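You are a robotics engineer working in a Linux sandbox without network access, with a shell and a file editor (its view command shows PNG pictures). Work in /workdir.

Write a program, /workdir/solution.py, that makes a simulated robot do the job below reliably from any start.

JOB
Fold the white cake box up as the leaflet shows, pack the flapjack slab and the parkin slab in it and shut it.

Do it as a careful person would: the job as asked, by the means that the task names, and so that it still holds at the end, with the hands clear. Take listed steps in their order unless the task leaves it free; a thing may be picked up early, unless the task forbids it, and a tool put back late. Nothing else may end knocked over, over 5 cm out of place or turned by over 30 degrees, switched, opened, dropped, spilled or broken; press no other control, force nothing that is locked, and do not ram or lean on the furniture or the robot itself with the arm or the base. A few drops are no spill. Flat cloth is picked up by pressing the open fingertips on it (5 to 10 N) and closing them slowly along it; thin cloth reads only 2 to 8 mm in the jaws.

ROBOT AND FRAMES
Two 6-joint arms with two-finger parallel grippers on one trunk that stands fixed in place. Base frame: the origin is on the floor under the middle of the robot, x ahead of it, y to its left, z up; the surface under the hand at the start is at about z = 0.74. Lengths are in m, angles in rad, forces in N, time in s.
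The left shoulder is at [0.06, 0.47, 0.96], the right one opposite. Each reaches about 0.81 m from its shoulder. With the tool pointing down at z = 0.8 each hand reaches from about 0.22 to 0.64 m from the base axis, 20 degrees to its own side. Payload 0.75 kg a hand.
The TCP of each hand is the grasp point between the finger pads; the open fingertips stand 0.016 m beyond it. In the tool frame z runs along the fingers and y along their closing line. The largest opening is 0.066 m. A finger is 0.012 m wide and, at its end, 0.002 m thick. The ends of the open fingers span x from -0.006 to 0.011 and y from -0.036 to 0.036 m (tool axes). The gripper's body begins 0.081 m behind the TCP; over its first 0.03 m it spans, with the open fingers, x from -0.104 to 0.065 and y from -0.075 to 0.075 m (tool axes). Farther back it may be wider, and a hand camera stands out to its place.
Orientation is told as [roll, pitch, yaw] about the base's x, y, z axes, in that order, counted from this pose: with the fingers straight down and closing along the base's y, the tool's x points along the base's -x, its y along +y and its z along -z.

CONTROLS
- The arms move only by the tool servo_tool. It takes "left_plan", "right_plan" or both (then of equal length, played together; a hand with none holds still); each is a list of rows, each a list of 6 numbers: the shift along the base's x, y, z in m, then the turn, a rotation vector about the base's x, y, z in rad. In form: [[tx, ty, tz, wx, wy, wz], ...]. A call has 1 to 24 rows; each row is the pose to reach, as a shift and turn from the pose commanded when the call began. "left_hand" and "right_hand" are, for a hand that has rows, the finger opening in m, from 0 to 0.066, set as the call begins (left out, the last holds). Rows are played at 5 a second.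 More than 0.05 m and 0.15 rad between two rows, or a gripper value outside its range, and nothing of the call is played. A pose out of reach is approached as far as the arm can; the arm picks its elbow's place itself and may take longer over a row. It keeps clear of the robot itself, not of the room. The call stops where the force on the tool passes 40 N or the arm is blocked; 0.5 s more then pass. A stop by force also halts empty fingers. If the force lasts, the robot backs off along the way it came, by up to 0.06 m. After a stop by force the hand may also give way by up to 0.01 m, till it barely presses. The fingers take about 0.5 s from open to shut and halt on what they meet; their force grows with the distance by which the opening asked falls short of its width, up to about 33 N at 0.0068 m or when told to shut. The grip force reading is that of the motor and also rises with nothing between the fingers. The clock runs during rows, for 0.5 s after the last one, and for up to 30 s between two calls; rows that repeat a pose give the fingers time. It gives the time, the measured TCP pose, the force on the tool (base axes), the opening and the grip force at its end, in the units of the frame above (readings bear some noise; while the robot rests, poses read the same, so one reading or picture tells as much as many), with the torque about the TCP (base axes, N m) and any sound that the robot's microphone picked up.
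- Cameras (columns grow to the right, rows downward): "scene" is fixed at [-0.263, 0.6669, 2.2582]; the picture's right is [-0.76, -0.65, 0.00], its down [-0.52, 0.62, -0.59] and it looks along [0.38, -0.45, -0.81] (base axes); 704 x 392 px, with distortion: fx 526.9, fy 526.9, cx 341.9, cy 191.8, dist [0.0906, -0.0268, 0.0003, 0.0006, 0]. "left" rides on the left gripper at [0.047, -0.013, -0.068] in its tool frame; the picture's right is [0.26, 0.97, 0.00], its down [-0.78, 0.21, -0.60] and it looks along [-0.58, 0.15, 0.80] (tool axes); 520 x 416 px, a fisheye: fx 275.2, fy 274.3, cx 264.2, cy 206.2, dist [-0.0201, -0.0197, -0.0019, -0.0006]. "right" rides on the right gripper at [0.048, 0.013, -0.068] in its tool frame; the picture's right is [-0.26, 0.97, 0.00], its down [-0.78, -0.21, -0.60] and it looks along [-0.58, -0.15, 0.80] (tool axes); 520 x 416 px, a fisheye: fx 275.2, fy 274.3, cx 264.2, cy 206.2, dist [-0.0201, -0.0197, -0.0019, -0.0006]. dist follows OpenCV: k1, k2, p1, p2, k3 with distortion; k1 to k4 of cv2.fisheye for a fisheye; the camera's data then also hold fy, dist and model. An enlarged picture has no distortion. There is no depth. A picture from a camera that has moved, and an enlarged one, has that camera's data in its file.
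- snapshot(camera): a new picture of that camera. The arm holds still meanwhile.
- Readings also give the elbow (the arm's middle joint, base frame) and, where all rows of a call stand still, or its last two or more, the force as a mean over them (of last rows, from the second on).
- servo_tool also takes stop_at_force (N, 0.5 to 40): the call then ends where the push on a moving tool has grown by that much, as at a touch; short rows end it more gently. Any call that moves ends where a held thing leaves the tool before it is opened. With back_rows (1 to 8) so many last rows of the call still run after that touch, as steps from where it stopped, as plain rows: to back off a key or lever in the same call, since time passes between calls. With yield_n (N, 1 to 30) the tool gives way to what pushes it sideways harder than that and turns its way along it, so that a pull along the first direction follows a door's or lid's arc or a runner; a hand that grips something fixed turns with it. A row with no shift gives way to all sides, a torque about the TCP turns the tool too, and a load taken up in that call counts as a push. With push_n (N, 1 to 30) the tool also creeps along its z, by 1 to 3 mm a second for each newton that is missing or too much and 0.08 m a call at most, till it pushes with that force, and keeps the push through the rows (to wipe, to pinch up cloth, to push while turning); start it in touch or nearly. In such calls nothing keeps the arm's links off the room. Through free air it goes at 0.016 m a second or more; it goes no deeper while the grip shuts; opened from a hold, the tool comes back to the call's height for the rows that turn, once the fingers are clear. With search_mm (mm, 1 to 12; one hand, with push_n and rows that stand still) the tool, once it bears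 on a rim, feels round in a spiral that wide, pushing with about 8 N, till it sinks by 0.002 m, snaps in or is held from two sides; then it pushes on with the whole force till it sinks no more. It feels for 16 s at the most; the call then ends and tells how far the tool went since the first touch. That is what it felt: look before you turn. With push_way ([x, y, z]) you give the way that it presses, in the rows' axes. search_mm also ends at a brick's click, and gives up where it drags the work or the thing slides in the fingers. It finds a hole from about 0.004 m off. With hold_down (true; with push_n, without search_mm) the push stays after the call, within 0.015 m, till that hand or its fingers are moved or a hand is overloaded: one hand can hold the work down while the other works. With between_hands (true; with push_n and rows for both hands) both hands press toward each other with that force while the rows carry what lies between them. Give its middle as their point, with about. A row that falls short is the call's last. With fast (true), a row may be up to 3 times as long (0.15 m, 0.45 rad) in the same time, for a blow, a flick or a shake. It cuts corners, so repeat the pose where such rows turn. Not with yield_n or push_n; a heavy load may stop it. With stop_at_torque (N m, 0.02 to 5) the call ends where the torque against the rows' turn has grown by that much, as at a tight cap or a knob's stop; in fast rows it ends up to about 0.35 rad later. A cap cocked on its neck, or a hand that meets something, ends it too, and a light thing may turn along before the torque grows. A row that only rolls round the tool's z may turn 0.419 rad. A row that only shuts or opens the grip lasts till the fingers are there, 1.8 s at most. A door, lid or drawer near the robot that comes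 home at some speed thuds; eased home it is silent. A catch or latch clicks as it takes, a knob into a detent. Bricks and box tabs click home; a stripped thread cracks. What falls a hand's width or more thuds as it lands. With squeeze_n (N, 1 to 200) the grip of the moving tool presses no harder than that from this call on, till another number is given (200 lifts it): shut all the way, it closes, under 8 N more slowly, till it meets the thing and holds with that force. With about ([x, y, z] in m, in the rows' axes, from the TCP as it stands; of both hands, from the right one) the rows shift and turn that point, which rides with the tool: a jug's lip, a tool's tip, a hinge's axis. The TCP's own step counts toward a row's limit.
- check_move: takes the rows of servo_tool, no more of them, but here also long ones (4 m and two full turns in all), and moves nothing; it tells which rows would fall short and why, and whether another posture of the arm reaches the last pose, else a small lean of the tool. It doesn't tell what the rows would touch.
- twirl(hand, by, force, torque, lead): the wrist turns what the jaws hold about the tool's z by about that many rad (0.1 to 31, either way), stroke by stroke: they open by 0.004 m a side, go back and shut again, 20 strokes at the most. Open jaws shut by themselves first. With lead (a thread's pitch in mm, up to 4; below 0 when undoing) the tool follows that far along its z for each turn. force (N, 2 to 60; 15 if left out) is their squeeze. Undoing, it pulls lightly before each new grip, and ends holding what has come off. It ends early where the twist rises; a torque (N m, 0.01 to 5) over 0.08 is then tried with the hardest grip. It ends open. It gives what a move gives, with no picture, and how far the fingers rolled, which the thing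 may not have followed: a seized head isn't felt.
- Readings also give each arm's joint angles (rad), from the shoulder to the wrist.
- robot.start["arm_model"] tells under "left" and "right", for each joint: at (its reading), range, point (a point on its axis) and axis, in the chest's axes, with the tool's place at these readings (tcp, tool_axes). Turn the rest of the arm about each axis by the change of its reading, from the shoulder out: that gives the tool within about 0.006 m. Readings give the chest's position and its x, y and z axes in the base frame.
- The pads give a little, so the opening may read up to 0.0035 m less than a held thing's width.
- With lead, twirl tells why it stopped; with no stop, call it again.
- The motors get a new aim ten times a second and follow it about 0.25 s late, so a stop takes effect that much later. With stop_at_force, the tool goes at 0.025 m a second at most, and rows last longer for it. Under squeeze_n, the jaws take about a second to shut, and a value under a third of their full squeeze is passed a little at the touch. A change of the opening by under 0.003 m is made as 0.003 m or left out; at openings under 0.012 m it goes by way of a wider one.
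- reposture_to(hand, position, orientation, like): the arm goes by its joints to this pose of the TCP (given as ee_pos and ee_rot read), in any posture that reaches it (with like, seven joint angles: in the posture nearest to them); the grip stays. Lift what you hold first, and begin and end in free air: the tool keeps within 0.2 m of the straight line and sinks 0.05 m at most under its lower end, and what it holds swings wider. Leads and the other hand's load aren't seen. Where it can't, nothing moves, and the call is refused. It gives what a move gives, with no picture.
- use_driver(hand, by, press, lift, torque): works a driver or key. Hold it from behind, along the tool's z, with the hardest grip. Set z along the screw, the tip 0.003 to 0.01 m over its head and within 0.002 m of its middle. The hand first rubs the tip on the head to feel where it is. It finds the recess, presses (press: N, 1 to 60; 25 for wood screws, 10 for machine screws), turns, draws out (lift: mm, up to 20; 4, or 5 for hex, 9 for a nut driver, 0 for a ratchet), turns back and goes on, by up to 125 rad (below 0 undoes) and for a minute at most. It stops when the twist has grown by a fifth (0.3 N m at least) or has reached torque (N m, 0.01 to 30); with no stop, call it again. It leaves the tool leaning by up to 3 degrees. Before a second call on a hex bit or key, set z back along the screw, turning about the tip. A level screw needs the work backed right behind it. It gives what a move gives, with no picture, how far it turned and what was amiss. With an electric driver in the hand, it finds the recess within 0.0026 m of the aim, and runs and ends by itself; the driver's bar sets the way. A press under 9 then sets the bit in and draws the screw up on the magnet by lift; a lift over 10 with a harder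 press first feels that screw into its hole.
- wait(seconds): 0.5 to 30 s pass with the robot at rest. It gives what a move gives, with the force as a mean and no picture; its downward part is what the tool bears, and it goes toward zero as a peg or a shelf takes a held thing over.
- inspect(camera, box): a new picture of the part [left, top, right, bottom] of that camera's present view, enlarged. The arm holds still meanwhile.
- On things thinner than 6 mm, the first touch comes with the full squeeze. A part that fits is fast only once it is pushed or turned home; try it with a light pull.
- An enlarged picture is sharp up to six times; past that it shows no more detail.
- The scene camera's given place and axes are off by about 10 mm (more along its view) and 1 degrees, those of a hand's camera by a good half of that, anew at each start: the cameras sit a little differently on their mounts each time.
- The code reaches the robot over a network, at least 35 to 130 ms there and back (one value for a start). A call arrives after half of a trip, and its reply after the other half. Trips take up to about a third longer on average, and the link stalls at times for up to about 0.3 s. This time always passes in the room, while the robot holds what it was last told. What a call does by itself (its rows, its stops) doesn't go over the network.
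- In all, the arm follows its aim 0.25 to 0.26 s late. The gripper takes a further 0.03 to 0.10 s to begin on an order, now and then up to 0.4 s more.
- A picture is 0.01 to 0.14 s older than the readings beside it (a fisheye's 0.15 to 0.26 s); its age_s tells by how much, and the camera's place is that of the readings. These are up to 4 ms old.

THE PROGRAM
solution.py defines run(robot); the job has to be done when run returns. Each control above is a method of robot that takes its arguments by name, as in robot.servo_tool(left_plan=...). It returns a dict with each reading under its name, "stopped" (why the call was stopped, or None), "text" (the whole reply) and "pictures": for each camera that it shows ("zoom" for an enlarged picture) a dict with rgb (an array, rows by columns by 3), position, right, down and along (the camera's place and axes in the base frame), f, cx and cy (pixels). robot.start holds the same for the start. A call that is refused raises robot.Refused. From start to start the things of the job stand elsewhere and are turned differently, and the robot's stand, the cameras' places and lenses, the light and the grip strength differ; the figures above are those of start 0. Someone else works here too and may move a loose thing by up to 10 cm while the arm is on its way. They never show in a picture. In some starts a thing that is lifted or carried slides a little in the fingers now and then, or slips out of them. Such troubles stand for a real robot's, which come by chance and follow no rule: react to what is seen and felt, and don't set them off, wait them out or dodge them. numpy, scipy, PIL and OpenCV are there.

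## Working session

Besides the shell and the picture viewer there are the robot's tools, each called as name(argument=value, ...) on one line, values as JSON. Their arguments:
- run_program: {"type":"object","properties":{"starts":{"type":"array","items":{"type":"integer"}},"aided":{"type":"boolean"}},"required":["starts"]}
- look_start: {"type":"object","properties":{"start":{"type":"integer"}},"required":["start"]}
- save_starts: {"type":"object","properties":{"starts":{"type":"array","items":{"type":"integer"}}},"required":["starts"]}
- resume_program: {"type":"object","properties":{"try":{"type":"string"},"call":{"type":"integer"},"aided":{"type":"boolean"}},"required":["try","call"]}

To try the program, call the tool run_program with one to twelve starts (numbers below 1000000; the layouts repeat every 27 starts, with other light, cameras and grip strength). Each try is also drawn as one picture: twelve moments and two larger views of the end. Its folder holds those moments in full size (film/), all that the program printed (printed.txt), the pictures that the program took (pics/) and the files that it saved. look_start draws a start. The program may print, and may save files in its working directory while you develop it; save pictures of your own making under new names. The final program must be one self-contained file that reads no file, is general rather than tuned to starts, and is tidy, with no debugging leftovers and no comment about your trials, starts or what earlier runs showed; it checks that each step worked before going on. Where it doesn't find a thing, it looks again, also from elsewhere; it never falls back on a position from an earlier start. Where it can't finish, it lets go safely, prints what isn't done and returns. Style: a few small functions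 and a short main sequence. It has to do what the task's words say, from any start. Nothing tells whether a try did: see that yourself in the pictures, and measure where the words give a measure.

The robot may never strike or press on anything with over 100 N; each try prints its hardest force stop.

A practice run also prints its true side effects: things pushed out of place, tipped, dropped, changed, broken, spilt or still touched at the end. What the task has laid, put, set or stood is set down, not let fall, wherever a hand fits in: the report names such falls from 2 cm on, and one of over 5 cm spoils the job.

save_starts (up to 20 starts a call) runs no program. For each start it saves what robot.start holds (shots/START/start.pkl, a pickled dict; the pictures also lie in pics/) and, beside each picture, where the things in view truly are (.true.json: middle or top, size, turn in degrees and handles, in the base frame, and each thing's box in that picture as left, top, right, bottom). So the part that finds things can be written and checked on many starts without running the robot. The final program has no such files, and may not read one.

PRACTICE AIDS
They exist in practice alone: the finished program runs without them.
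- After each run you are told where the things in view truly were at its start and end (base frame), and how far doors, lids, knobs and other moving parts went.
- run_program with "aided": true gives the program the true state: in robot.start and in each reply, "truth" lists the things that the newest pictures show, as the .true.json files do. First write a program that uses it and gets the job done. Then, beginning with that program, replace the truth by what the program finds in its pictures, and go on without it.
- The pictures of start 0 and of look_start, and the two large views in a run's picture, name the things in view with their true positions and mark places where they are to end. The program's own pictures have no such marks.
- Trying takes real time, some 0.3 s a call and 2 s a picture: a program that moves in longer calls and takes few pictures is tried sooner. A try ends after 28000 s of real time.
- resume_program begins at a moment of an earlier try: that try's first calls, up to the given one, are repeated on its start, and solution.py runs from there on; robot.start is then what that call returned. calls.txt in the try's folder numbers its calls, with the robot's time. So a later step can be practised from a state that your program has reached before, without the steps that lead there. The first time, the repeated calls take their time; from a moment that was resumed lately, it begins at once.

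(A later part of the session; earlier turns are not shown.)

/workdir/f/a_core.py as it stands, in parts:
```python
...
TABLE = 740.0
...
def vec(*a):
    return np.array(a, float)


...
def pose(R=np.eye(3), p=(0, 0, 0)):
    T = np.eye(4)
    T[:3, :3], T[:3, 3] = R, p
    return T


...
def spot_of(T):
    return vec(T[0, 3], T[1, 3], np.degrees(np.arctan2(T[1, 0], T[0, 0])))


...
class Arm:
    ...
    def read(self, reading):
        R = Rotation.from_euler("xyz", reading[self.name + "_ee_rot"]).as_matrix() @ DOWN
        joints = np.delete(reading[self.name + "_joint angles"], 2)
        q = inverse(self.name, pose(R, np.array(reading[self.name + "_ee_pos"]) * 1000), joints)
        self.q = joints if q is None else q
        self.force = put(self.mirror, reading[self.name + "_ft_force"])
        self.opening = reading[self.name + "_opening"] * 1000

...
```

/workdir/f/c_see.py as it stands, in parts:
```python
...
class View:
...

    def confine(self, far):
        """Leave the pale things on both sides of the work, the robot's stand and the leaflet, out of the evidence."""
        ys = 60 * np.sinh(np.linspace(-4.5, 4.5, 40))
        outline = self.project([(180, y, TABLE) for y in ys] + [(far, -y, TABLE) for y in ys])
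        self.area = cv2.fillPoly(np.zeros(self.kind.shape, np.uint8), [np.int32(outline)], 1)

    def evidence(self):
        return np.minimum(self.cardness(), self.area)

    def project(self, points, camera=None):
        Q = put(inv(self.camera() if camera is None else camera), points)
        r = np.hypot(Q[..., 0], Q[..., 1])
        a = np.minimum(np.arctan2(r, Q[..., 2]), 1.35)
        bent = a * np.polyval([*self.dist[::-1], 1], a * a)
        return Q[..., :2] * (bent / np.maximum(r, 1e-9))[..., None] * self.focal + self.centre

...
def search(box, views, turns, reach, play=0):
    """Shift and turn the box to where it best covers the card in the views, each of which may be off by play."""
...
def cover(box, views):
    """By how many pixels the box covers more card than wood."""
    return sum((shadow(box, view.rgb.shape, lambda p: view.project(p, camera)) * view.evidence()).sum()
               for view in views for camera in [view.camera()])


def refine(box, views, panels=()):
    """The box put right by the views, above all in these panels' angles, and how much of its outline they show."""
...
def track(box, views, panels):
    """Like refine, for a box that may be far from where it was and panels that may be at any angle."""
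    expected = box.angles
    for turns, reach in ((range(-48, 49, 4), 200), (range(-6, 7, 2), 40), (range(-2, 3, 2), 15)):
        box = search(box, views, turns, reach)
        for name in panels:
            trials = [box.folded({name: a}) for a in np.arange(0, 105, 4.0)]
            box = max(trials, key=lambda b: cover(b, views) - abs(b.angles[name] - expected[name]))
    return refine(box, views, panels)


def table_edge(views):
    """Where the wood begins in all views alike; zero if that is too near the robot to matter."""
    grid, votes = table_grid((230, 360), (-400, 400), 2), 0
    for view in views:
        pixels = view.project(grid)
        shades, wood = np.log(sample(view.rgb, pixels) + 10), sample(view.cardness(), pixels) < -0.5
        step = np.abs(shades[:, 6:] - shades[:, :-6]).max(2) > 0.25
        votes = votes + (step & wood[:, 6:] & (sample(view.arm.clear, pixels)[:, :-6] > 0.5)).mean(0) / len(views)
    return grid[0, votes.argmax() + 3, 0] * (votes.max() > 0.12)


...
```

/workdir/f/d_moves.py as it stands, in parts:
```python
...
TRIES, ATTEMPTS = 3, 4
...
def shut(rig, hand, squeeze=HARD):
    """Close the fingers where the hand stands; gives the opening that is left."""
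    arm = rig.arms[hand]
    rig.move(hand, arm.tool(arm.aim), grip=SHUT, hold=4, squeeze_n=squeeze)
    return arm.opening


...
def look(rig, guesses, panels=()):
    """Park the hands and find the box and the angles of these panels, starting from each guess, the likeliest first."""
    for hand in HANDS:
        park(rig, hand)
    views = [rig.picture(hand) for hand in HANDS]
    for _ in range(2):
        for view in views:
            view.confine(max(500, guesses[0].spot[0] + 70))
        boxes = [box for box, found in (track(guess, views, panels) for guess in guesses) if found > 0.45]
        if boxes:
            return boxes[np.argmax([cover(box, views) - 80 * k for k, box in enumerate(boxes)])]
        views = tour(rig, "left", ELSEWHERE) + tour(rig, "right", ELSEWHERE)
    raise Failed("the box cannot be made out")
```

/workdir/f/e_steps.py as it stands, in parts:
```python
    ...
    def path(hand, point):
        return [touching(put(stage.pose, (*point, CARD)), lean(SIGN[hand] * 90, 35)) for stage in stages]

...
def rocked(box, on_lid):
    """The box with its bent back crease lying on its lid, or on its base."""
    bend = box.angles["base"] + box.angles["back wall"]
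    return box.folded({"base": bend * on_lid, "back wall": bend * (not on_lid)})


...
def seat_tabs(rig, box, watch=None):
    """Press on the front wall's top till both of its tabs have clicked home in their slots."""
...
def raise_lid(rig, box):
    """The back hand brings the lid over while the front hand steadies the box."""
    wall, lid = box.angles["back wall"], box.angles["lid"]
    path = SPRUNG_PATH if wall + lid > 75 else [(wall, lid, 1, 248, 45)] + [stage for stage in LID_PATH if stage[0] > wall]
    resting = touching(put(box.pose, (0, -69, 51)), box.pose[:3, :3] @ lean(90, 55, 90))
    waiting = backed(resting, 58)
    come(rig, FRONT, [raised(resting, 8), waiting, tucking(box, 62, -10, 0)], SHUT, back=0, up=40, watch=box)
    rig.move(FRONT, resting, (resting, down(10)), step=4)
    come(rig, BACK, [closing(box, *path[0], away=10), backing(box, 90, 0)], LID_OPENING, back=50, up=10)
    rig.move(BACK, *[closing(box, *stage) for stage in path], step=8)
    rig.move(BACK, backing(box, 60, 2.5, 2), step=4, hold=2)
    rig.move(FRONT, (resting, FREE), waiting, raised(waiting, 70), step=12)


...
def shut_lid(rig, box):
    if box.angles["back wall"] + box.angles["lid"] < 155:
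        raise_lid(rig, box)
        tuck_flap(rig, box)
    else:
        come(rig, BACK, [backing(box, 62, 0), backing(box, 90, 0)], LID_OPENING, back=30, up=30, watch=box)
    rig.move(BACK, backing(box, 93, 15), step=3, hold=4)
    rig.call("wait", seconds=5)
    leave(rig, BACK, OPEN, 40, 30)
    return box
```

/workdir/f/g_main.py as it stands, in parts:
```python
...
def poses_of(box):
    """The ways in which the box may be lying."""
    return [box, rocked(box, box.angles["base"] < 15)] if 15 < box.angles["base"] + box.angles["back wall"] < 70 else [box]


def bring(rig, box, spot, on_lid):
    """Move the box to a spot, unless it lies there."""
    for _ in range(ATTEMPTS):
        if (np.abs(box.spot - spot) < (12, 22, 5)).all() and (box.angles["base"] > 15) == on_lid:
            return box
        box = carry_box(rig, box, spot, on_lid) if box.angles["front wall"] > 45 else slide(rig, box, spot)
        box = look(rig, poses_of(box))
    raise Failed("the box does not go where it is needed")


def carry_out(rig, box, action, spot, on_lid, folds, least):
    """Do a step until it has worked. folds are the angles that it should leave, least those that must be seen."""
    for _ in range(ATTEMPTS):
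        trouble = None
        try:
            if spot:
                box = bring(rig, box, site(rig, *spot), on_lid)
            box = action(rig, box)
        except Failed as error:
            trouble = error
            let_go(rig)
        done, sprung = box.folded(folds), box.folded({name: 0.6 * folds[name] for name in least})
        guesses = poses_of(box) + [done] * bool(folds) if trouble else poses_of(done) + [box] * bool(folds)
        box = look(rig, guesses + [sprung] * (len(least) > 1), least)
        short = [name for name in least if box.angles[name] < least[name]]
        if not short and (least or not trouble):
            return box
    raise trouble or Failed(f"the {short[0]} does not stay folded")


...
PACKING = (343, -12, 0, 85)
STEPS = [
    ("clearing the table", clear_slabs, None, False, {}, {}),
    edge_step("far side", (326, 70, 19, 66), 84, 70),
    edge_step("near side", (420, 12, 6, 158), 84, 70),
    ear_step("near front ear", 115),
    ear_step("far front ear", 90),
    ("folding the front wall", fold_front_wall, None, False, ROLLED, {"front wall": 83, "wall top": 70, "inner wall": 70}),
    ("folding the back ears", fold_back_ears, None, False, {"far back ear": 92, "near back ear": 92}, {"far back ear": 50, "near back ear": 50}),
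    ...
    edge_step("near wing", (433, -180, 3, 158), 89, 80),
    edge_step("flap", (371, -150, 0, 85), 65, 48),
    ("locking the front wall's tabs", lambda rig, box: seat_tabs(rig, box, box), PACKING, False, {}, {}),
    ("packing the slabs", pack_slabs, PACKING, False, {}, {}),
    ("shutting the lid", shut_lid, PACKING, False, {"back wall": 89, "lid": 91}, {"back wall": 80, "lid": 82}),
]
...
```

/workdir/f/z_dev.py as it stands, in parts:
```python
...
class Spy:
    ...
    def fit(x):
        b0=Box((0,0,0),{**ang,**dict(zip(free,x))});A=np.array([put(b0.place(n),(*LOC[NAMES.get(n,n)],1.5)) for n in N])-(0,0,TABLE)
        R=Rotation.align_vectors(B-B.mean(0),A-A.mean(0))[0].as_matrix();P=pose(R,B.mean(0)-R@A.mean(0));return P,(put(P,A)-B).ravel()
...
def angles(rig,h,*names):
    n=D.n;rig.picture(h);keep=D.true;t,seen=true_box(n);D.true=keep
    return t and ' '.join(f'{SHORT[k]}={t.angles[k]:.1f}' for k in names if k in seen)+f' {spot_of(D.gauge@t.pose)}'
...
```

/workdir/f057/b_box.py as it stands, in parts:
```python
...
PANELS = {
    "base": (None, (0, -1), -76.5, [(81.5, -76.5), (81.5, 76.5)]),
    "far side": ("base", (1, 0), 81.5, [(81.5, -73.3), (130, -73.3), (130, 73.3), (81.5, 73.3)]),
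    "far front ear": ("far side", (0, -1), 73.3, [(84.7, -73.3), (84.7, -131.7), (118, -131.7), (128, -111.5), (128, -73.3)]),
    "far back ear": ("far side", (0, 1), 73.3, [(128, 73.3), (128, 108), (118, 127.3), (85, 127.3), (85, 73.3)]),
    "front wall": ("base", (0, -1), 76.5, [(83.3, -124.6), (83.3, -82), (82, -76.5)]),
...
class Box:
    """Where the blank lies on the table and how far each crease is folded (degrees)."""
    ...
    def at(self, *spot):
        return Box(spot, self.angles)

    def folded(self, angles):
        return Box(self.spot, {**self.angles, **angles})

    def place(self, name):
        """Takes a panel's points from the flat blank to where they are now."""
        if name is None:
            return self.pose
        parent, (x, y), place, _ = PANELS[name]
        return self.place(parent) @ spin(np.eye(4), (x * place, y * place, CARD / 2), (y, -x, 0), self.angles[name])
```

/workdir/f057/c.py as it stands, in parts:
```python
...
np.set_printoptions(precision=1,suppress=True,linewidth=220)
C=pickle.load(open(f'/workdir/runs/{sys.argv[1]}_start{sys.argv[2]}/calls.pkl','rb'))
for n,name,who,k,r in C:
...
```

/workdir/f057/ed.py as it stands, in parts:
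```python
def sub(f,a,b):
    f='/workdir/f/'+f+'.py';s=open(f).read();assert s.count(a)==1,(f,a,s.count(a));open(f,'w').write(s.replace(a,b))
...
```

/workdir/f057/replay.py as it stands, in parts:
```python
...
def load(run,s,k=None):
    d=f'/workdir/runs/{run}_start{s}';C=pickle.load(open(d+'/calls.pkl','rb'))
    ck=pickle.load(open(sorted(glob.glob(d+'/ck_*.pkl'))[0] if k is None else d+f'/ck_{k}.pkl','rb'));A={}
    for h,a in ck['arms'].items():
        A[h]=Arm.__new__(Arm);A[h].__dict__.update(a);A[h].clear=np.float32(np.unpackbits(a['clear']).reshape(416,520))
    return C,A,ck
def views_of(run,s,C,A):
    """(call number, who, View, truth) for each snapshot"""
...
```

View /tmp/m.png

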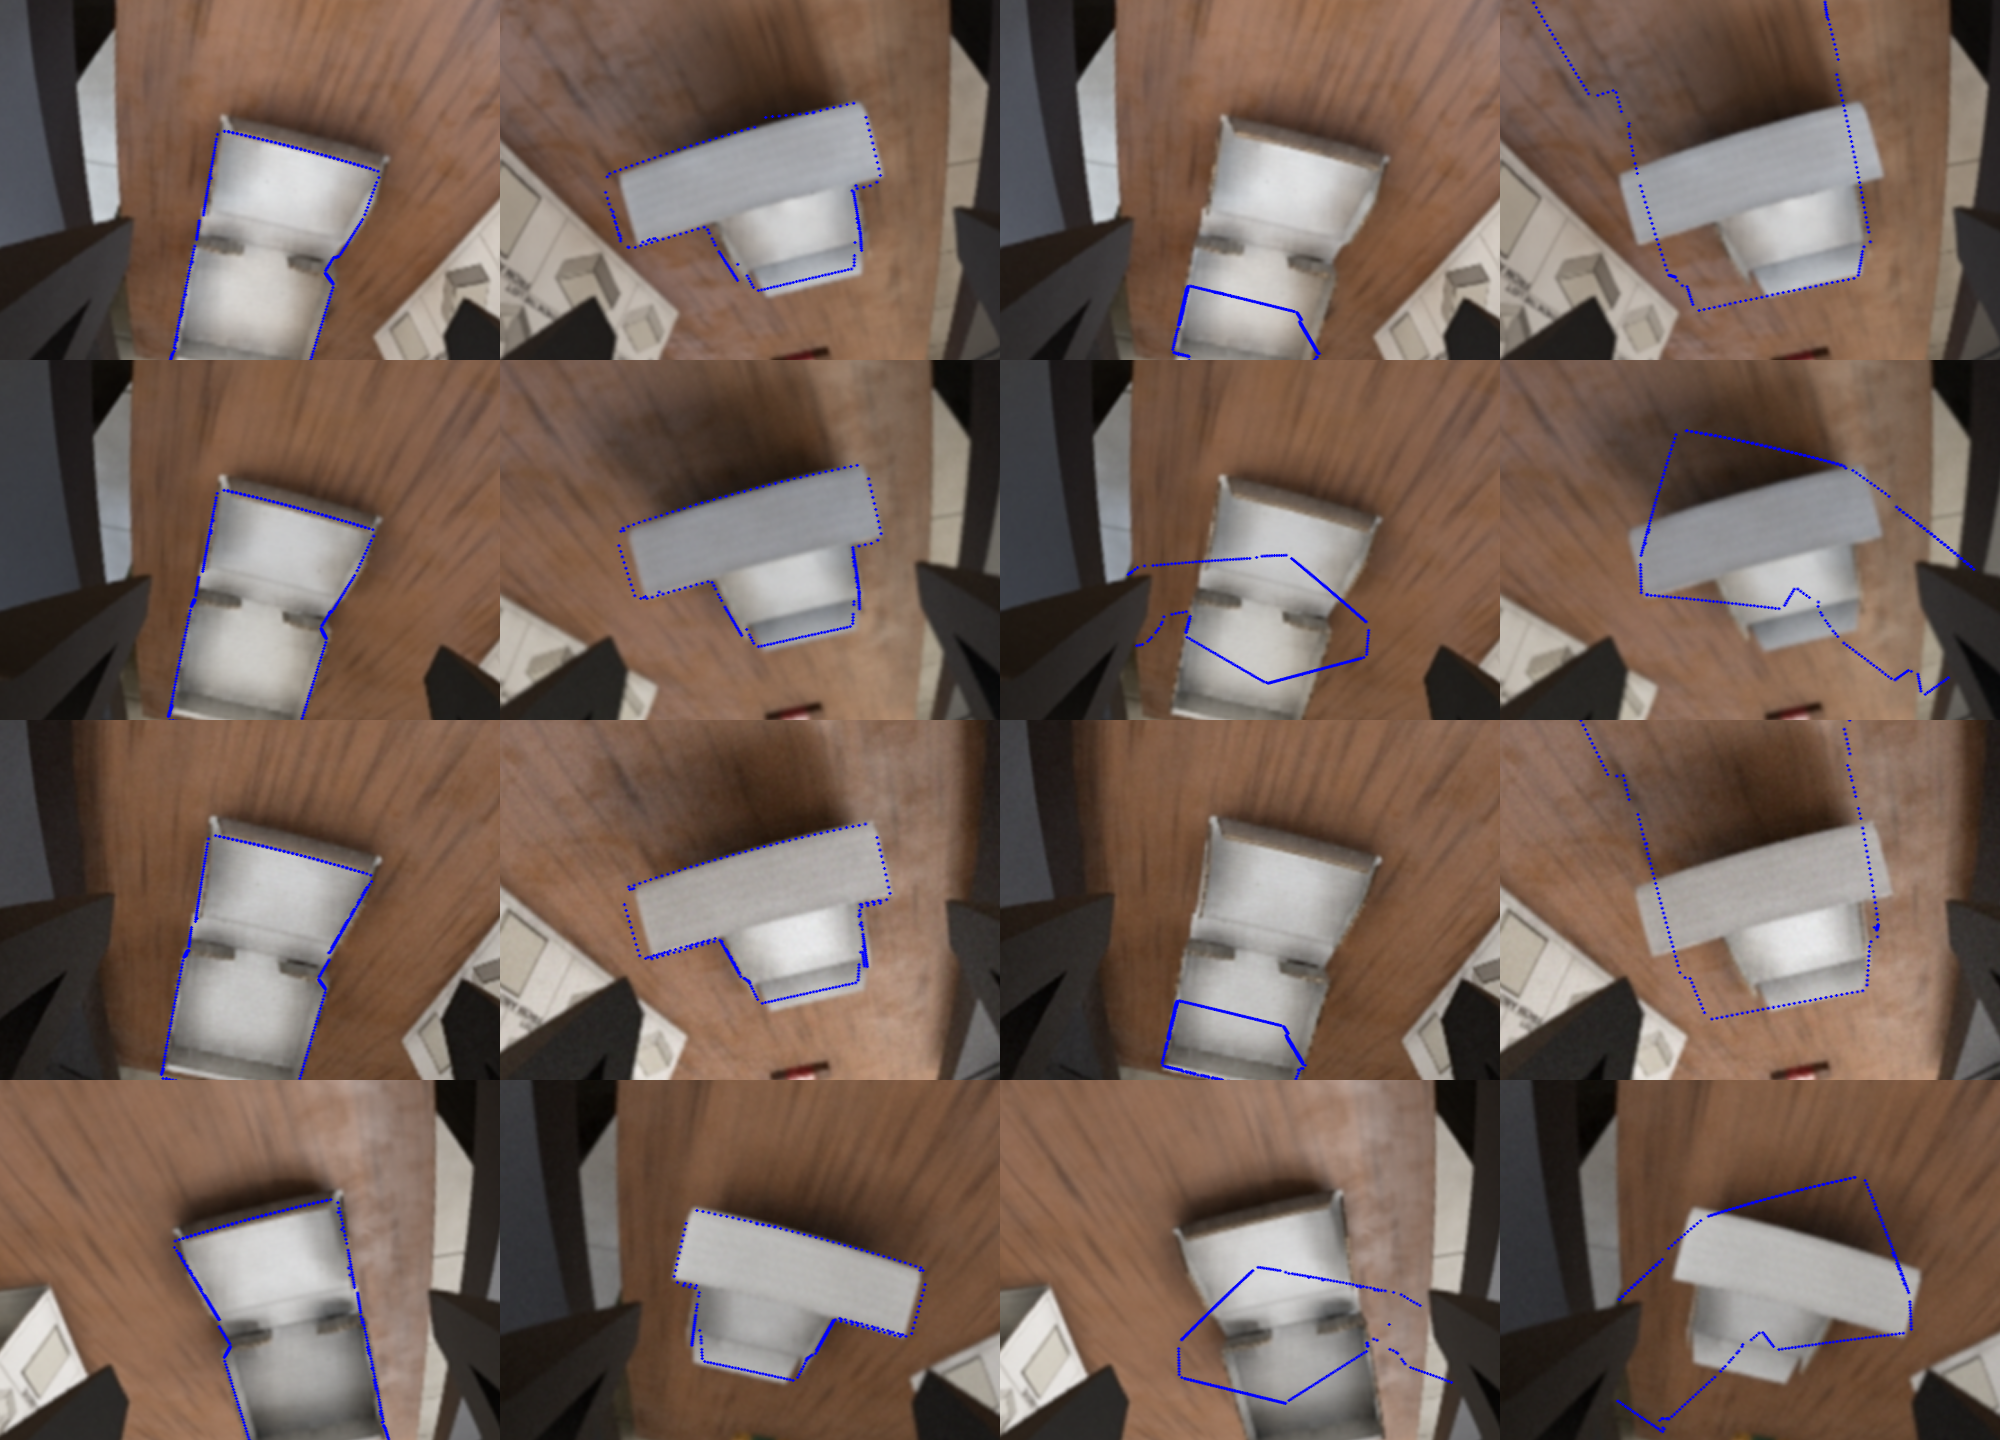

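```bash
cd /workdir; cp -r f f058; cd f; nproc; cat ed.py; python3 - <<'E'
exec(open('ed.py').read())
sub('c_see.py','''    def confine(self, far):
        """Leave the pale things on both sides of the work, the robot's stand and the leaflet, out of the evidence."""
        ys = 60 * np.sinh(np.linspace(-4.5, 4.5, 40))
        outline = self.project([(180, y, TABLE) for y in ys] + [(far, -y, TABLE) for y in ys])''','''    def confine(self, near, far):
        """Leave the pale things on both sides of the work (the stand, the floor and the leaflet) out of the evidence."""
        ys = 60 * np.sinh(np.linspace(-4.5, 4.5, 40))
        outline = self.project([(near, y, TABLE) for y in ys] + [(far, -y, TABLE) for y in ys])''')
sub('c_see.py','''    expected = box.angles
    for turns, reach in ((range(-48, 49, 4), 200), (range(-6, 7, 2), 40), (range(-2, 3, 2), 15)):
        box = search(box, views, turns, reach)
        for name in panels:
            trials = [box.folded({name: a}) for a in np.arange(0, 105, 4.0)]
            box = max(trials, key=lambda b: cover(b, views) - abs(b.angles[name] - expected[name]))
    return refine(box, views, panels)
''','''    expected = box
    for turns, reach in ((range(-48, 49, 4), 200), (range(-6, 7, 2), 40), (range(-2, 3, 2), 15)):
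        box = search(box, views, turns, reach)
        for name in panels:
            trials = [box.folded({name: a}) for a in np.arange(0, 105, 4.0)]
            box = max(trials, key=lambda b: cover(b, views) - abs(b.angles[name] - expected.angles[name]))
    # Card in the shade can look like wood and draw the search off along the box, so other spots get their chance too.
    spots = [box.spot, expected.spot] + [spot_of(box.pose @ pose(p=(0, y, 0))) for y in (-18, 18)]
    fits = [refine(box.at(*spot), views, panels) for spot in spots]
    best = max(fits, key=lambda fit: fit[1])
    return best if best[1] > fits[0][1] + 0.04 else fits[0]


def likeliest(guesses, views, panels):
    """Of the tracked guesses whose outlines fit well, the one that covers the most card; the earlier ones are favoured."""
    fits = [track(guess, views, panels) for guess in guesses]
    boxes = [box for box, found in fits if found > max(0.45, max(fit[1] for fit in fits) - 0.2)]
    return boxes[np.argmax([cover(box, views) - 80 * k for k, box in enumerate(boxes)])] if boxes else None
''')
sub('d_moves.py','''            view.confine(max(500, guesses[0].spot[0] + 70))
        boxes = [box for box, found in (track(guess, views, panels) for guess in guesses) if found > 0.45]
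        if boxes:
            return boxes[np.argmax([cover(box, views) - 80 * k for k, box in enumerate(boxes)])]
''','''            view.confine(max(180, rig.edge), max(500, guesses[0].spot[0] + 70))
        box = likeliest(guesses, views, panels)
        if box:
            return box
''')
E
cat > reg.py <<'E'
exec(open('/workdir/f/replay.py').read())
cv2.setNumThreads(1)
run=sys.argv[1];rng=np.random.default_rng(0);F={}
_t=track
def track(*a): r=_t(*a);F[id(r[0])]=r[1];F.setdefault('keep',[]).append(r);return r
for s in sys.argv[2:]:
    C,A,ck=load(run,s,0);VV=views_of(run,s,C,A);V={v[0]:v[2] for v in VV};prev=Box(*ck['box']);out=[];t0=time.time()
    for k in range(1,15):
        f=f'/workdir/runs/{run}_start{s}/ck_{k}.pkl'
        what,_,_,_,folds,least=STEPS[k-1]
        if os.path.exists(f):
            ck=pickle.load(open(f,'rb'));n=ck['n'];b=Box(*ck['box']);T=Box(*ck['D'][2]);ts=spot_of(ck['D'][0]@T.pose)
        elif k==14:
            n=[c[0] for c in C if c[1]=='snapshot' and 'look' in c[2] and c[0]>ck['n']][1];b=prev.folded(folds);T=b;ts=b.spot-(0,4,0)
        else: break
        vs=[V[n-1],V[n]];a=rng.uniform(0,6.3);o=[]
        for d in (vec(6,-6,2),vec(90*np.cos(a),90*np.sin(a),10)):
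            old=prev.at(*(ts+d))
            if k==12: old=rocked(old,False)
            [v.confine(max(180,ck['rig'][0]),max(500,old.spot[0]+70)) for v in vs];G=poses_of(old.folded(folds))+[old]*bool(folds)
            G+=[old.folded({m:.6*folds[m] for m in least})]*(len(least)>1)
            r=likeliest(G,vs,least)
            if not r: o.append('LOST');continue
            e=np.abs(r.spot-ts).max();da={m:f'{r.angles[m]:.0f}/{T.angles[m]:.0f}' for m in (*least,'base') if abs(r.angles[m]-T.angles[m])>12 or r.angles[m]<least.get(m,-99)}
            if e>6 or da or F[id(r)]<.6: o.append(f'{len(o)} e{e:.0f} f{F[id(r)]:.2f} {da}')
        if o: out.append(f'{k}:{o}')
        prev=b if np.abs(b.spot-ts).max()<8 else b.folded({'base':T.angles['base']})
    print(run,s,'%.0fs'%(time.time()-t0),*out,flush=True)
E
(for s in 45 47 5 52 23 13 15 17 19 21 1 26; do echo 058 $s; done) | OMP_NUM_THREADS=1 OPENBLAS_NUM_THREADS=1 timeout 560 xargs -P 4 -L1 python3 reg.py
```

```text
2
def sub(f,a,b):
    f='/workdir/f/'+f+'.py';s=open(f).read();assert s.count(a)==1,(f,a,s.count(a));open(f,'w').write(s.replace(a,b))
def span(f,a,b,new):
    f='/workdir/f/'+f+'.py';s=open(f).read();i=s.index(a);j=s.index(b,i) if b else len(s);open(f,'w').write(s[:i]+new+s[j:])Traceback (most recent call last):
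  File "<stdin>", line 2, in <module>
  File "<string>", line 2, in sub
FileNotFoundError: [Errno 2] No such file or directory: '/workdir/f/c_see.py.py'
Traceback (most recent call last):
  File "/workdir/f/reg.py", line 20, in <module>
    [v.confine(max(180,ck['rig'][0]),max(500,old.spot[0]+70)) for v in vs];G=poses_of(old.folded(folds))+[old]*bool(folds)
     ~~~~~~~~~^^^^^^^^^^^^^^^^^^^^^^^^^^^^^^^^^^^^^^^^^^^^^^^
TypeError: View.confine() takes 2 positional arguments but 3 were given
Traceback (most recent call last):
  File "/workdir/f/reg.py", line 20, in <module>
    [v.confine(max(180,ck['rig'][0]),max(500,old.spot[0]+70)) for v in vs];G=poses_of(old.folded(folds))+[old]*bool(folds)
     ~~~~~~~~~^^^^^^^^^^^^^^^^^^^^^^^^^^^^^^^^^^^^^^^^^^^^^^^
TypeError: View.confine() takes 2 positional arguments but 3 were given
Traceback (most recent call last):
  File "/workdir/f/reg.py", line 20, in <module>
    [v.confine(max(180,ck['rig'][0]),max(500,old.spot[0]+70)) for v in vs];G=poses_of(old.folded(folds))+[old]*bool(folds)
     ~~~~~~~~~^^^^^^^^^^^^^^^^^^^^^^^^^^^^^^^^^^^^^^^^^^^^^^^
TypeError: View.confine() takes 2 positional arguments but 3 were given
Traceback (most recent call last):
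  File "/workdir/f/reg.py", line 20, in <module>
    [v.confine(max(180,ck['rig'][0]),max(500,old.spot[0]+70)) for v in vs];G=poses_of(old.folded(folds))+[old]*bool(folds)
     ~~~~~~~~~^^^^^^^^^^^^^^^^^^^^^^^^^^^^^^^^^^^^^^^^^^^^^^^
TypeError: View.confine() takes 2 positional arguments but 3 were given
Traceback (most recent call last):
  File "/workdir/f/reg.py", line 20, in <module>
    [v.confine(max(180,ck['rig'][0]),max(500,old.spot[0]+70)) for v in vs];G=poses_of(old.folded(folds))+[old]*bool(folds)
     ~~~~~~~~~^^^^^^^^^^^^^^^^^^^^^^^^^^^^^^^^^^^^^^^^^^^^^^^
TypeError: View.confine() takes 2 positional arguments but 3 were given
Traceback (most recent call last):
  File "/workdir/f/reg.py", line 20, in <module>
    [v.confine(max(180,ck['rig'][0]),max(500,old.spot[0]+70)) for v in vs];G=poses_of(old.folded(folds))+[old]*bool(folds)
     ~~~~~~~~~^^^^^^^^^^^^^^^^^^^^^^^^^^^^^^^^^^^^^^^^^^^^^^^
TypeError: View.confine() takes 2 positional arguments but 3 were given
Traceback (most recent call last):
  File "/workdir/f/reg.py", line 20, in <module>
    [v.confine(max(180,ck['rig'][0]),max(500,old.spot[0]+70)) for v in vs];G=poses_of(old.folded(folds))+[old]*bool(folds)
     ~~~~~~~~~^^^^^^^^^^^^^^^^^^^^^^^^^^^^^^^^^^^^^^^^^^^^^^^
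TypeError: View.confine() takes 2 positional arguments but 3 were given
Traceback (most recent call last):
  File "/workdir/f/reg.py", line 20, in <module>
    [v.confine(max(180,ck['rig'][0]),max(500,old.spot[0]+70)) for v in vs];G=poses_of(old.folded(folds))+[old]*bool(folds)
     ~~~~~~~~~^^^^^^^^^^^^^^^^^^^^^^^^^^^^^^^^^^^^^^^^^^^^^^^
TypeError: View.confine() takes 2 positional arguments but 3 were given
Traceback (most recent call last):
  File "/workdir/f/reg.py", line 20, in <module>
    [v.confine(max(180,ck['rig'][0]),max(500,old.spot[0]+70)) for v in vs];G=poses_of(old.folded(folds))+[old]*bool(folds)
     ~~~~~~~~~^^^^^^^^^^^^^^^^^^^^^^^^^^^^^^^^^^^^^^^^^^^^^^^
TypeError: View.confine() takes 2 positional arguments but 3 were given
Traceback (most recent call last):
  File "/workdir/f/reg.py", line 20, in <module>
    [v.confine(max(180,ck['rig'][0]),max(500,old.spot[0]+70)) for v in vs];G=poses_of(old.folded(folds))+[old]*bool(folds)
     ~~~~~~~~~^^^^^^^^^^^^^^^^^^^^^^^^^^^^^^^^^^^^^^^^^^^^^^^
TypeError: View.confine() takes 2 positional arguments but 3 were given
Traceback (most recent call last):
  File "/workdir/f/reg.py", line 20, in <module>
    [v.confine(max(180,ck['rig'][0]),max(500,old.spot[0]+70)) for v in vs];G=poses_of(old.folded(folds))+[old]*bool(folds)
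     ~~~~~~~~~^^^^^^^^^^^^^^^^^^^^^^^^^^^^^^^^^^^^^^^^^^^^^^^
TypeError: View.confine() takes 2 positional arguments but 3 were given
Traceback (most recent call last):
  File "/workdir/f/reg.py", line 20, in <module>
    [v.confine(max(180,ck['rig'][0]),max(500,old.spot[0]+70)) for v in vs];G=poses_of(old.folded(folds))+[old]*bool(folds)
     ~~~~~~~~~^^^^^^^^^^^^^^^^^^^^^^^^^^^^^^^^^^^^^^^^^^^^^^^
TypeError: View.confine() takes 2 positional arguments but 3 were given
```

```bash
cd /workdir/f; python3 - <<'E'
exec(open('ed.py').read())
sub('c_see','''    def confine(self, far):
        """Leave the pale things on both sides of the work, the robot's stand and the leaflet, out of the evidence."""
        ys = 60 * np.sinh(np.linspace(-4.5, 4.5, 40))
        outline = self.project([(180, y, TABLE) for y in ys] + [(far, -y, TABLE) for y in ys])''','''    def confine(self, near, far):
        """Leave the pale things on both sides of the work (the stand, the floor and the leaflet) out of the evidence."""
        ys = 60 * np.sinh(np.linspace(-4.5, 4.5, 40))
        outline = self.project([(near, y, TABLE) for y in ys] + [(far, -y, TABLE) for y in ys])''')
sub('c_see','''    expected = box.angles
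    for turns, reach in ((range(-48, 49, 4), 200), (range(-6, 7, 2), 40), (range(-2, 3, 2), 15)):
        box = search(box, views, turns, reach)
        for name in panels:
            trials = [box.folded({name: a}) for a in np.arange(0, 105, 4.0)]
            box = max(trials, key=lambda b: cover(b, views) - abs(b.angles[name] - expected[name]))
    return refine(box, views, panels)
''','''    expected = box
    for turns, reach in ((range(-48, 49, 4), 200), (range(-6, 7, 2), 40), (range(-2, 3, 2), 15)):
        box = search(box, views, turns, reach)
        for name in panels:
            trials = [box.folded({name: a}) for a in np.arange(0, 105, 4.0)]
            box = max(trials, key=lambda b: cover(b, views) - abs(b.angles[name] - expected.angles[name]))
    # Card in the shade can look like wood and draw the search off along the box, so other spots get their chance too.
    spots = [box.spot, expected.spot] + [spot_of(box.pose @ pose(p=(0, y, 0))) for y in (-18, 18)]
    fits = [refine(box.at(*spot), views, panels) for spot in spots]
    best = max(fits, key=lambda fit: fit[1])
    return best if best[1] > fits[0][1] + 0.04 else fits[0]


def likeliest(guesses, views, panels):
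    """Of the tracked guesses whose outlines fit well, the one that covers the most card; the earlier ones are favoured."""
    fits = [track(guess, views, panels) for guess in guesses]
    boxes = [box for box, found in fits if found > max(0.45, max(fit[1] for fit in fits) - 0.2)]
    return boxes[np.argmax([cover(box, views) - 80 * k for k, box in enumerate(boxes)])] if boxes else None
''')
sub('d_moves','''            view.confine(max(500, guesses[0].spot[0] + 70))
        boxes = [box for box, found in (track(guess, views, panels) for guess in guesses) if found > 0.45]
        if boxes:
            return boxes[np.argmax([cover(box, views) - 80 * k for k, box in enumerate(boxes)])]
''','''            view.confine(max(180, rig.edge), max(500, guesses[0].spot[0] + 70))
        box = likeliest(guesses, views, panels)
        if box:
            return box
''')
E
(for s in 45 47 5 52 23 13 15 17 19 21 1 26; do echo 058 $s; done) | OMP_NUM_THREADS=1 OPENBLAS_NUM_THREADS=1 xargs -P 2 -L1 python3 reg.py 2>&1 | tail -30
```

```text
058 45 72s 6:["0 e4 f0.96 {'wall top': '106/88'}", "1 e4 f0.96 {'wall top': '106/88'}"] 7:["0 e3 f0.89 {'far back ear': '92/-2'}", "1 e3 f0.89 {'far back ear': '92/-2'}"] 9:["0 e2 f0.80 {'far wing': '124/101'}"] 11:["0 e2 f0.84 {'flap': '77/65'}"]
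058 47 73s 7:["0 e0 f0.72 {'far back ear': '91/-6'}", "1 e0 f0.72 {'far back ear': '91/-6'}"]
058 5 75s 7:["0 e0 f0.79 {'far back ear': '92/-8'}", "1 e0 f0.80 {'far back ear': '92/-8'}"]
058 52 78s 7:["0 e1 f0.89 {'far back ear': '92/-6'}", "1 e1 f0.89 {'far back ear': '92/-6'}"]
058 23 76s
058 13 76s 2:["0 e4 f0.78 {'far side': '96/83'}", "1 e4 f0.78 {'far side': '96/83'}"] 7:["0 e1 f0.96 {'far back ear': '92/-4'}", "1 e1 f0.96 {'far back ear': '92/-4'}"] 11:['0 e18 f0.78 {}', '1 e19 f0.75 {}'] 14:["0 e1 f0.96 {'back wall': '100/88', 'lid': '82/94'}", "1 e1 f0.96 {'back wall': '100/88', 'lid': '82/94'}"]
058 15 77s 6:["0 e1 f0.93 {'wall top': '105/86'}"] 7:["0 e1 f0.94 {'far back ear': '91/-6'}", "1 e1 f0.94 {'far back ear': '91/-6'}"] 9:["0 e0 f0.90 {'far wing': '123/102'}"]
058 17 75s 9:["0 e1 f0.92 {'far wing': '123/101'}", "1 e1 f0.92 {'far wing': '123/101'}"]
058 19 74s 7:["0 e2 f0.95 {'far back ear': '92/-10'}", "1 e2 f0.95 {'far back ear': '92/-10'}"] 9:["0 e2 f0.91 {'far wing': '124/101'}", "1 e2 f0.91 {'far wing': '124/101'}"]
058 21 75s 7:["0 e1 f0.87 {'far back ear': '92/-8'}", "1 e1 f0.87 {'far back ear': '92/-8'}"] 9:["0 e2 f0.88 {'far wing': '125/99'}"] 11:["0 e2 f0.78 {'flap': '48/66'}", "1 e2 f0.79 {'flap': '48/66'}"]
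058 1 74s 6:["0 e1 f0.97 {'wall top': '103/89'}"] 7:["0 e1 f0.97 {'far back ear': '91/-4'}", "1 e1 f0.97 {'far back ear': '91/-4'}"] 10:['0 e7 f0.73 {}', '1 e7 f0.73 {}']
058 26 74s 7:["0 e1 f0.96 {'far back ear': '92/-9'}", "1 e1 f0.96 {'far back ear': '92/-9'}"] 11:["0 e2 f0.85 {'flap': '81/67'}"]
```

```bash
cd /workdir/f; python3 - <<'E'
exec(open('ed.py').read())
sub('b_box','''    def place(self, name):''','''    def bend(self, name, creases):
        """How far a panel is turned in all by those of the creases leading to it that are among these."""
        return self.angles[name] + self.bend(PANELS[name][0], creases) if name in creases else 0

    def lid_angle(self):
        """From 0, lying flat and open, to 180, shut."""
        return self.angles["back wall"] + self.angles["lid"]

    def place(self, name):''')
sub('g_main','''    """Move the box to a spot, unless it lies there."""
    for _ in range(ATTEMPTS):
        if (np.abs(box.spot - spot) < (12, 22, 5)).all() and (box.angles["base"] > 15) == on_lid:''','''    """Move the box to a spot, unless it lies there or its lid hangs over the wall that it is carried by."""
    for _ in range(ATTEMPTS):
        if box.lid_angle() > 105 or (np.abs(box.spot - spot) < (12, 22, 5)).all() and (box.angles["base"] > 15) == on_lid:''')
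sub('g_main','''folds are the angles that it should leave, least those that must be seen."""''','''folds are the angles that it should leave, least the bends that must be seen."""''')
sub('g_main','if box.angles[name] < least[name]]','if box.bend(name, least) < least[name]]')
sub('g_main','{"front wall": 83, "wall top": 70, "inner wall": 70}','{"front wall": 83, "wall top": 158, "inner wall": 245}')
sub('g_main','{"back wall": 80, "lid": 82}','{"back wall": 80, "lid": 175}')
sub('g_main','(371, -150, 0, 85), 65, 48)','(371, -150, 0, 85), 65, 40)')
sub('e_steps','''    if box.angles["back wall"] + box.angles["lid"] < 155:''','''    if box.lid_angle() < 155:''')
sub('e_steps','SPRUNG_PATH if wall + lid > 75 else','SPRUNG_PATH if box.lid_angle() > 75 else')
E
sed -i "s/or r.angles\[m\]<least.get(m,-99)/or r.bend(m,least)<least.get(m,-99)/" reg.py
cat mk.py; cd ..; grep -h "front=" runs/05[78]_*/log.txt | cut -c1-150 | head -40; ls runs/057_start7
```

```text
#!/usr/bin/env python3
# mk.py [final] [@RUN:START:K] [stop=K] [extra files]
import sys,glob,base64,pickle,os,zlib
os.chdir('/workdir/f');src=''.join(open(m+'.py').read() for m in ('a_core','b_box','c_see','d_moves','e_steps','g_main'))
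if 'final' not in sys.argv: src+=open('z_dev.py').read()
for a in sys.argv[1:]:
    if a.startswith('@'):
        run,s,k=a[1:].split(':');f=glob.glob(f'/workdir/runs/{run}_start{s}/ck_{k}.pkl')[0];raw=open(f,'rb').read()
        src+=f'\nRESUME={base64.b64encode(zlib.compress(raw))!r}\n';print('resume',f.split('/')[3],pickle.loads(raw)['n'])
    elif '=' in a: k,v=a.split('=');src+=f'\n{k.upper()}={v}\n'
    elif a!='final': src+=open(a+'.py').read()
open('../solution.py','w').write(src);compile(src,'s','exec')
284  look [376.  26.   0.] 0.91 err [-0.1  7.9  0.2] front=57/52 top=-3/58 inner=70/15
337  look [376.   2.   0.] 0.79 err [-0.1  1.6  0.1] FS=93/90 FFE=90/90 front=89/89 top=88/93 inner=88/86 NS=93/91
317  look [377.   8.  -1.] 0.96 err [ 0.1  0.4 -0.2] FS=92/90 FFE=90/90 front=88/89 top=88/89 inner=88/90 NS=92/90 NFE=90/90
311  look [377.   7.  -0.] 0.96 err [ 0.   1.3 -0.2] FS=92/90 FFE=90/90 front=88/89 top=88/90 inner=88/89 NS=92/89 NFE=90/90
321  look [375.  11.  -0.] 0.94 err [ 0.   1.5 -0.4] FS=92/89 FFE=90/90 front=88/89 top=88/89 inner=88/90 NS=92/89
384  look [353. -93.   1.] 0.73 err [-0.2  1.2  0. ] base=36/37 FS=89/85 FFE=90/84 front=88/54 top=88/49 inner=88/58 NS=85/80 NFE=90/84
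463  look [ 434. -110.    3.] 0.67 err [-1.3  3.2 -0.2] front=88/24 top=88/42 inner=88/50 NFE=90/77
319  look [376.   8.  -0.] 0.94 err [-0.6  0.6  0.1] FS=94/89 FFE=90/90 front=89/89 top=88/90 inner=88/90 NS=91/90 NFE=90/90
315  look [379.  10.   1.] 0.97 err [-0.  -0.2  0. ] FS=93/88 front=89/89 top=88/90 inner=88/89 NS=92/90 NFE=90/90
334  look [403.  13.   0.] 0.86 err [-0.4  1.  -0.1] FS=93/89 FFE=90/90 front=88/89 top=88/90 inner=88/89 NS=91/89 NFE=90/90
320  look [377.   6.   0.] 0.96 err [0.1 1.  0.1] FS=94/89 FFE=90/90 front=90/89 top=104/90 inner=91/89 NS=91/90 NFE=90/90
380  look [352. -88.   1.] 0.63 err [ 0.5  1.8 -0. ] base=36/38 FS=90/85 FFE=90/84 front=90/54 top=104/49 inner=91/56 NS=82/80 NFE=90/86
451  look [ 439. -108.    2.] 0.73 err [-1.4  3.6 -0.3] FFE=90/80 front=90/18 top=104/42 inner=91/48 NFE=90/77
317  look [408.  11.   0.] 0.89 err [-1.2  0.4 -0.2] FS=93/89 FFE=90/90 front=89/89 top=88/89 inner=88/90 NS=91/89 NFE=90/90
308  look [380.   9.  -0.] 0.90 err [-0.6 -0.  -0.1] FS=92/89 FFE=90/90 front=89/89 top=88/88 inner=88/92 NS=91/89 NFE=90/90
300  look [378.   7.   0.] 0.89 err [-0.8 -0.1 -0. ] FS=92/90 FFE=90/90 front=89/89 top=89/89 inner=88/90 NS=93/89 NFE=90/90
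330  look [377.  22.   0.] 0.81 err [-0.5  6.9 -0.1] front=46/52 top=26/58 inner=54/16
379  look [383.   3.   2.] 0.91 err [ 0.3 -0.  -0.1] FS=93/89 FFE=90/90 front=89/89 top=88/94 inner=88/85 NS=93/91 NFE=90/90
343  look [375.   7.  -0.] 0.97 err [-1.4  0.5 -0.2] FS=93/90 FFE=90/90 front=91/89 top=88/89 inner=88/90 NS=91/89 NFE=90/90
314  look [379.  12.  -0.] 0.96 err [-0.5 -1.7 -0.1] FS=94/89 FFE=90/90 front=93/89 top=88/84 inner=88/95 NS=90/90 NFE=90/90
300  look [377.   8.  -0.] 0.93 err [-0.8 -0.2 -0.4] FS=92/89 FFE=90/90 front=88/89 top=88/86 inner=88/93 NS=93/89 NFE=90/90
300  look [377.  11.   0.] 0.96 err [-0.2  3.2  0.1] front=58/51 top=51/50 inner=85/63
338  look [377.   5.  -0.] 0.96 err [0.1 0.1 0. ] FS=93/89 front=89/89 top=88/89 inner=88/90 NS=91/89 NFE=90/90
119  look [353. 102.  24.] 0.92 err [-0.3  1.4  0.2] front=0/-3 top=0/8
136  look [328.  66.  17.] 0.87 err [-2.  -3.  -0.3] front=0/-0 top=0/0
315  look [380.   9.   1.] 0.95 err [-0.3  1.6  0.2] FS=93/89 FFE=90/90 front=89/89 top=88/89 inner=88/90 NS=91/89 NFE=90/90
320  look [374.  11.  -0.] 0.92 err [-1.5  1.3 -0.4] FS=92/90 FFE=90/90 front=89/89 top=88/89 inner=88/90 NS=93/89 NFE=90/90
304  look [377.  13.   1.] 0.96 err [0.1 0.9 0.1] FS=93/89 FFE=90/90 front=87/89 top=88/90 inner=88/90 NS=91/90 NFE=90/90
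278  look [379.  13.   1.] 0.96 err [ 0.1  0.4 -0.1] FS=92/89 FFE=90/90 front=88/89 top=88/90 inner=88/90 NS=92/89 NFE=90/90
315  look [377.   9.  -0.] 0.96 err [ 1.7  4.3 -0.1] FS=93/90 FFE=90/90 front=86/89 top=106/88 inner=93/91 NS=91/89 NFE=90/90
313  look [410.  11.   0.] 0.89 err [ 0.2  0.5 -0.2] FS=93/90 FFE=90/90 front=89/89 top=92/90 inner=88/89 NS=91/90 NFE=90/90
305  look [377.   7.  -0.] 0.90 err [-0.6  0.1 -0. ] FS=93/89 FFE=90/90 front=92/89 top=88/87 inner=88/92 NS=92/89 NFE=90/90
296  look [379.   7.   0.] 0.90 err [-0.3  0.2 -0.1] FS=92/89 FFE=90/90 front=89/89 top=92/89 inner=88/90 NS=92/90 NFE=90/90
calls.pkl
calls.txt
ck_0.pkl
ck_1.pkl
ck_10.pkl
ck_11.pkl
ck_12.pkl
ck_13.pkl
ck_2.pkl
ck_3.pkl
ck_4.pkl
ck_5.pkl
ck_6.pkl
ck_7.pkl
ck_8.pkl
ck_9.pkl
detail.txt
film
film.png
log.txt
pics
printed.txt
solution.py
```

```bash
cd /workdir/f; python3 - <<'E'
exec(open('ed.py').read())
sub('g_main','''seat_tabs(rig, box, box), PACKING, False, {}, {}),''','''seat_tabs(rig, box, box), PACKING, False, {"front wall": 89.5}, {"front wall": 75}),''')
import pickle,glob
for f in sorted(glob.glob('/workdir/runs/058*/ck_13.pkl')):
    d=f[:-10];print(d[-8:],[pickle.load(open(f'{d}/ck_{k}.pkl','rb'))['rig'][1] for k in range(4,14)],[ (c[0],c[2][-2:]) for c in pickle.load(open(d+'/calls.pkl','rb')) if 0])
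E
grep -h "click" ../runs/058_*/log.txt | cut -c1-170 | sed 's/^[0-9]* *//' | sort | uniq -c
sed -i "s/if e>6 or da/da.pop('far back ear',0);da.pop('far wing',0)\n            if k==12: da['fw']=round(r.angles['front wall'])\n            if e>6 or da/" reg.py
(for s in 45 47 5 52 23 13 15 17 19 21 1 26; do echo 058 $s; done) | OMP_NUM_THREADS=1 OPENBLAS_NUM_THREADS=1 xargs -P 2 -L1 python3 reg.py 2>&1 | tail -30
```

```text
8_start1 [0, 0, 2, 2, 2, 2, 2, 2, 2, 2] []
_start13 [0, 0, 2, 2, 2, 2, 2, 2, 2, 2] []
_start15 [0, 0, 2, 2, 2, 2, 2, 2, 2, 2] []
_start17 [0, 0, 2, 2, 2, 2, 2, 2, 2, 2] []
_start19 [0, 0, 2, 2, 2, 2, 2, 2, 2, 2] []
_start21 [0, 0, 2, 2, 2, 2, 2, 2, 2, 2] []
_start23 [0, 0, 2, 2, 2, 2, 2, 2, 2, 2] []
_start26 [0, 0, 2, 2, 2, 2, 2, 2, 2, 2] []
_start45 [0, 0, 2, 2, 2, 2, 2, 2, 2, 2] []
_start47 [0, 0, 2, 2, 2, 2, 2, 2, 2, 2] []
8_start5 [0, 0, 2, 2, 2, 2, 2, 2, 2, 2] []
_start52 [0, 0, 2, 2, 2, 2, 2, 2, 2, 2] []
      2 NOTE ['fold_front_wall', 'pinch_front_wall'] ['heard: click, click']
     10 NOTE ['fold_front_wall', 'seat_tabs'] ['heard: click, click']
058 47 84s 12:["0 e2 f0.83 {'fw': 90}", "1 e2 f0.83 {'fw': 90}"]
058 45 84s 6:["0 e4 f0.96 {'wall top': '106/88'}", "1 e4 f0.96 {'wall top': '106/88'}"] 11:["0 e2 f0.84 {'flap': '77/65'}"] 12:["0 e6 f0.82 {'fw': 80}", "1 e6 f0.83 {'fw': 80}"]
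058 5 82s 12:["0 e3 f0.78 {'fw': 90}", "1 e3 f0.78 {'fw': 90}"]
058 52 83s 12:["0 e2 f0.70 {'fw': 88}", "1 e2 f0.69 {'fw': 88}"]
058 23 81s 12:["0 e1 f0.96 {'fw': 87}", "1 e1 f0.96 {'fw': 88}"]
058 13 82s 2:["0 e4 f0.78 {'far side': '96/83'}", "1 e4 f0.78 {'far side': '96/83'}"] 11:['0 e18 f0.78 {}', '1 e19 f0.75 {}'] 12:["0 e2 f0.92 {'fw': 92}", "1 e2 f0.92 {'fw': 92}"] 14:["0 e1 f0.96 {'back wall': '100/88', 'lid': '82/94'}", "1 e1 f0.96 {'back wall': '100/88', 'lid': '82/94'}"]
058 15 79s 6:["0 e1 f0.93 {'wall top': '105/86'}"] 12:["0 e3 f0.88 {'fw': 92}", "1 e3 f0.88 {'fw': 92}"]
058 17 79s 12:["0 e2 f0.94 {'fw': 86}", "1 e2 f0.94 {'fw': 86}"]
058 19 76s 12:["0 e6 f0.87 {'fw': 82}", "1 e6 f0.87 {'fw': 82}"]
058 21 78s 11:["0 e2 f0.78 {'flap': '48/66'}", "1 e2 f0.79 {'flap': '48/66'}"] 12:["0 e1 f0.81 {'fw': 87}", "1 e1 f0.81 {'fw': 87}"]
058 1 80s 6:["0 e1 f0.97 {'wall top': '103/89'}"] 10:['0 e7 f0.73 {}', '1 e7 f0.73 {}'] 12:["0 e4 f0.90 {'fw': 85}", "1 e4 f0.90 {'fw': 85}"]
058 26 78s 11:["0 e2 f0.85 {'flap': '81/67'}"] 12:["0 e3 f0.85 {'fw': 86}", "1 e3 f0.85 {'fw': 86}"]
```

```bash
cd /workdir/f; python3 - <<'E'
exec(open('ed.py').read())
sub('g_main','''PACKING, False, {"front wall": 89.5}, {"front wall": 75}),''','''PACKING, False, {}, {}),''')
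E
sed -i "/if k==12: da\['fw'\]/d" reg.py
./mk.py final; python3 - <<'E'
import ast,re
src=open('/workdir/solution.py').read();t=ast.parse(src)
names=set()
for n in ast.walk(t):
    if isinstance(n,(ast.FunctionDef,ast.ClassDef)): names.add(n.name)
    if isinstance(n,ast.Name) and isinstance(n.ctx,ast.Store): names.add(n.id)
    if isinstance(n,ast.Attribute) and isinstance(n.ctx,ast.Store): names.add(n.attr)
    if isinstance(n,ast.arg): names.add(n.arg)
print([n for n in sorted(names) if len(re.findall(r'\b'+n+r'\b',src))<2])
for f in ast.walk(t):
    if isinstance(f,ast.FunctionDef):
        used={n.id for n in ast.walk(f) if isinstance(n,ast.Name) and isinstance(n.ctx,ast.Load)}
        st={n.id for n in ast.walk(f) if isinstance(n,ast.Name) and isinstance(n.ctx,ast.Store)}|{a.arg for a in f.args.args}
        if st-used-{'_','self'}: print(f.name,st-used-{'_','self'})
print(len(src.splitlines()),max(map(len,src.splitlines())))
E
head -20 ../solution.py; grep -n "#" ../solution.py | grep -v -- "-----" | cut -c1-220; grep -n "open(\|print(\|truth" ../solution.py
```

```text
[]
run {'what'}
1492 152
import re

import cv2
import numpy as np
from scipy.ndimage import map_coordinates
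from scipy.optimize import least_squares
from scipy.spatial.transform import Rotation

# Lengths are in mm throughout; they become metres only where the robot is called.
TABLE = 740.0
HANDS = ("left", "right")


class Failed(Exception):
    """A step could not be done."""


# ---------------------------------------------------------------- geometry

def vec(*a):
9:# Lengths are in mm throughout; they become metres only where the robot is called.
96:FRICTION = vec(0.003, 0.001, 0.001, 0.0025, 0.002, 0.004)  # how far an unloaded joint trails its aim, rad
97:LOAD_FRICTION = vec(0, 0.0014, 0.0019, 0, 0, 0)  # how much further for each N m that it bears
98:LOAD_SAG = vec(0, 0.0026, 0.0027, 0, 0, 0)  # how far it sags for each N m
99:STIFFNESS = vec(160, 265, 280, 40, 85, 20) * 1000  # N mm per rad
105:TIP = vec(3.4, 0, 15)  # middle of the ends of the shut fingers, in the tool frame
188:        self.name = self.hand = name  # what the robot calls it, and the side on which the program takes it to be
189:        self.mirror = np.eye(4)  # takes the program's world to the robot's
190:        self.error = np.zeros(12)  # shift and turn of the shoulder, then the joints' offsets
191:        self.mount, self.white, self.clear = MOUNT[name], None, None  # its camera's place, white and unhidden pixels
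192:        self.grip = OPEN  # the opening last asked for
268:        self.edge = 0.0  # where the table begins
392:# Panels of the blank: parent, the way outward from the crease, the crease's place along that way, outline.
393:# The blank's x runs toward its far side and its y toward the lid; the near panels mirror the far ones.
394:# The crease between the base and the back wall lies on the table, and those two panels' angles count from it.
693:    # Card in the shade can look like wood and draw the search off along the box, so other spots get their chance too.
721:BANDS = {"parkin slab": ((1, -2, 1), 0.35, 0.6), "flapjack slab": ((-1, 1, 0), 0.0, 0.15)}  # a mix of log R, G, B and its limits
745:FRONT, BACK = "right", "left"  # the hands at the box's front wall and at its lid
938:SLIDE_LEAD = vec(1.07, 1.07, 1.2)  # the card trails the fingers
1030:# For each panel: where the front hand presses, how the back hand meets the edge, and how far it bends the crease.
1236:ROUTES = {BACK: [(0, 330, 182), (0, 130, 182), (0, 0, 66)], FRONT: [(0, -170, 66), (0, 0, 66)]}  # over the lid, over the front wall
1342:# The back wall's and the lid's angles, the push, where along the lid the upper fingertip is, and the fingers' tilt.
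1345:# A lid that has sprung open again is pushed at its foot first, or its wings would land on the back ears.
1486:        print("The box is folded, packed and shut.")
1488:        print(f"Not done: {', '.join(left_to_do)} ({trouble}).")
1492:            print("The hands could not be parked.")
```

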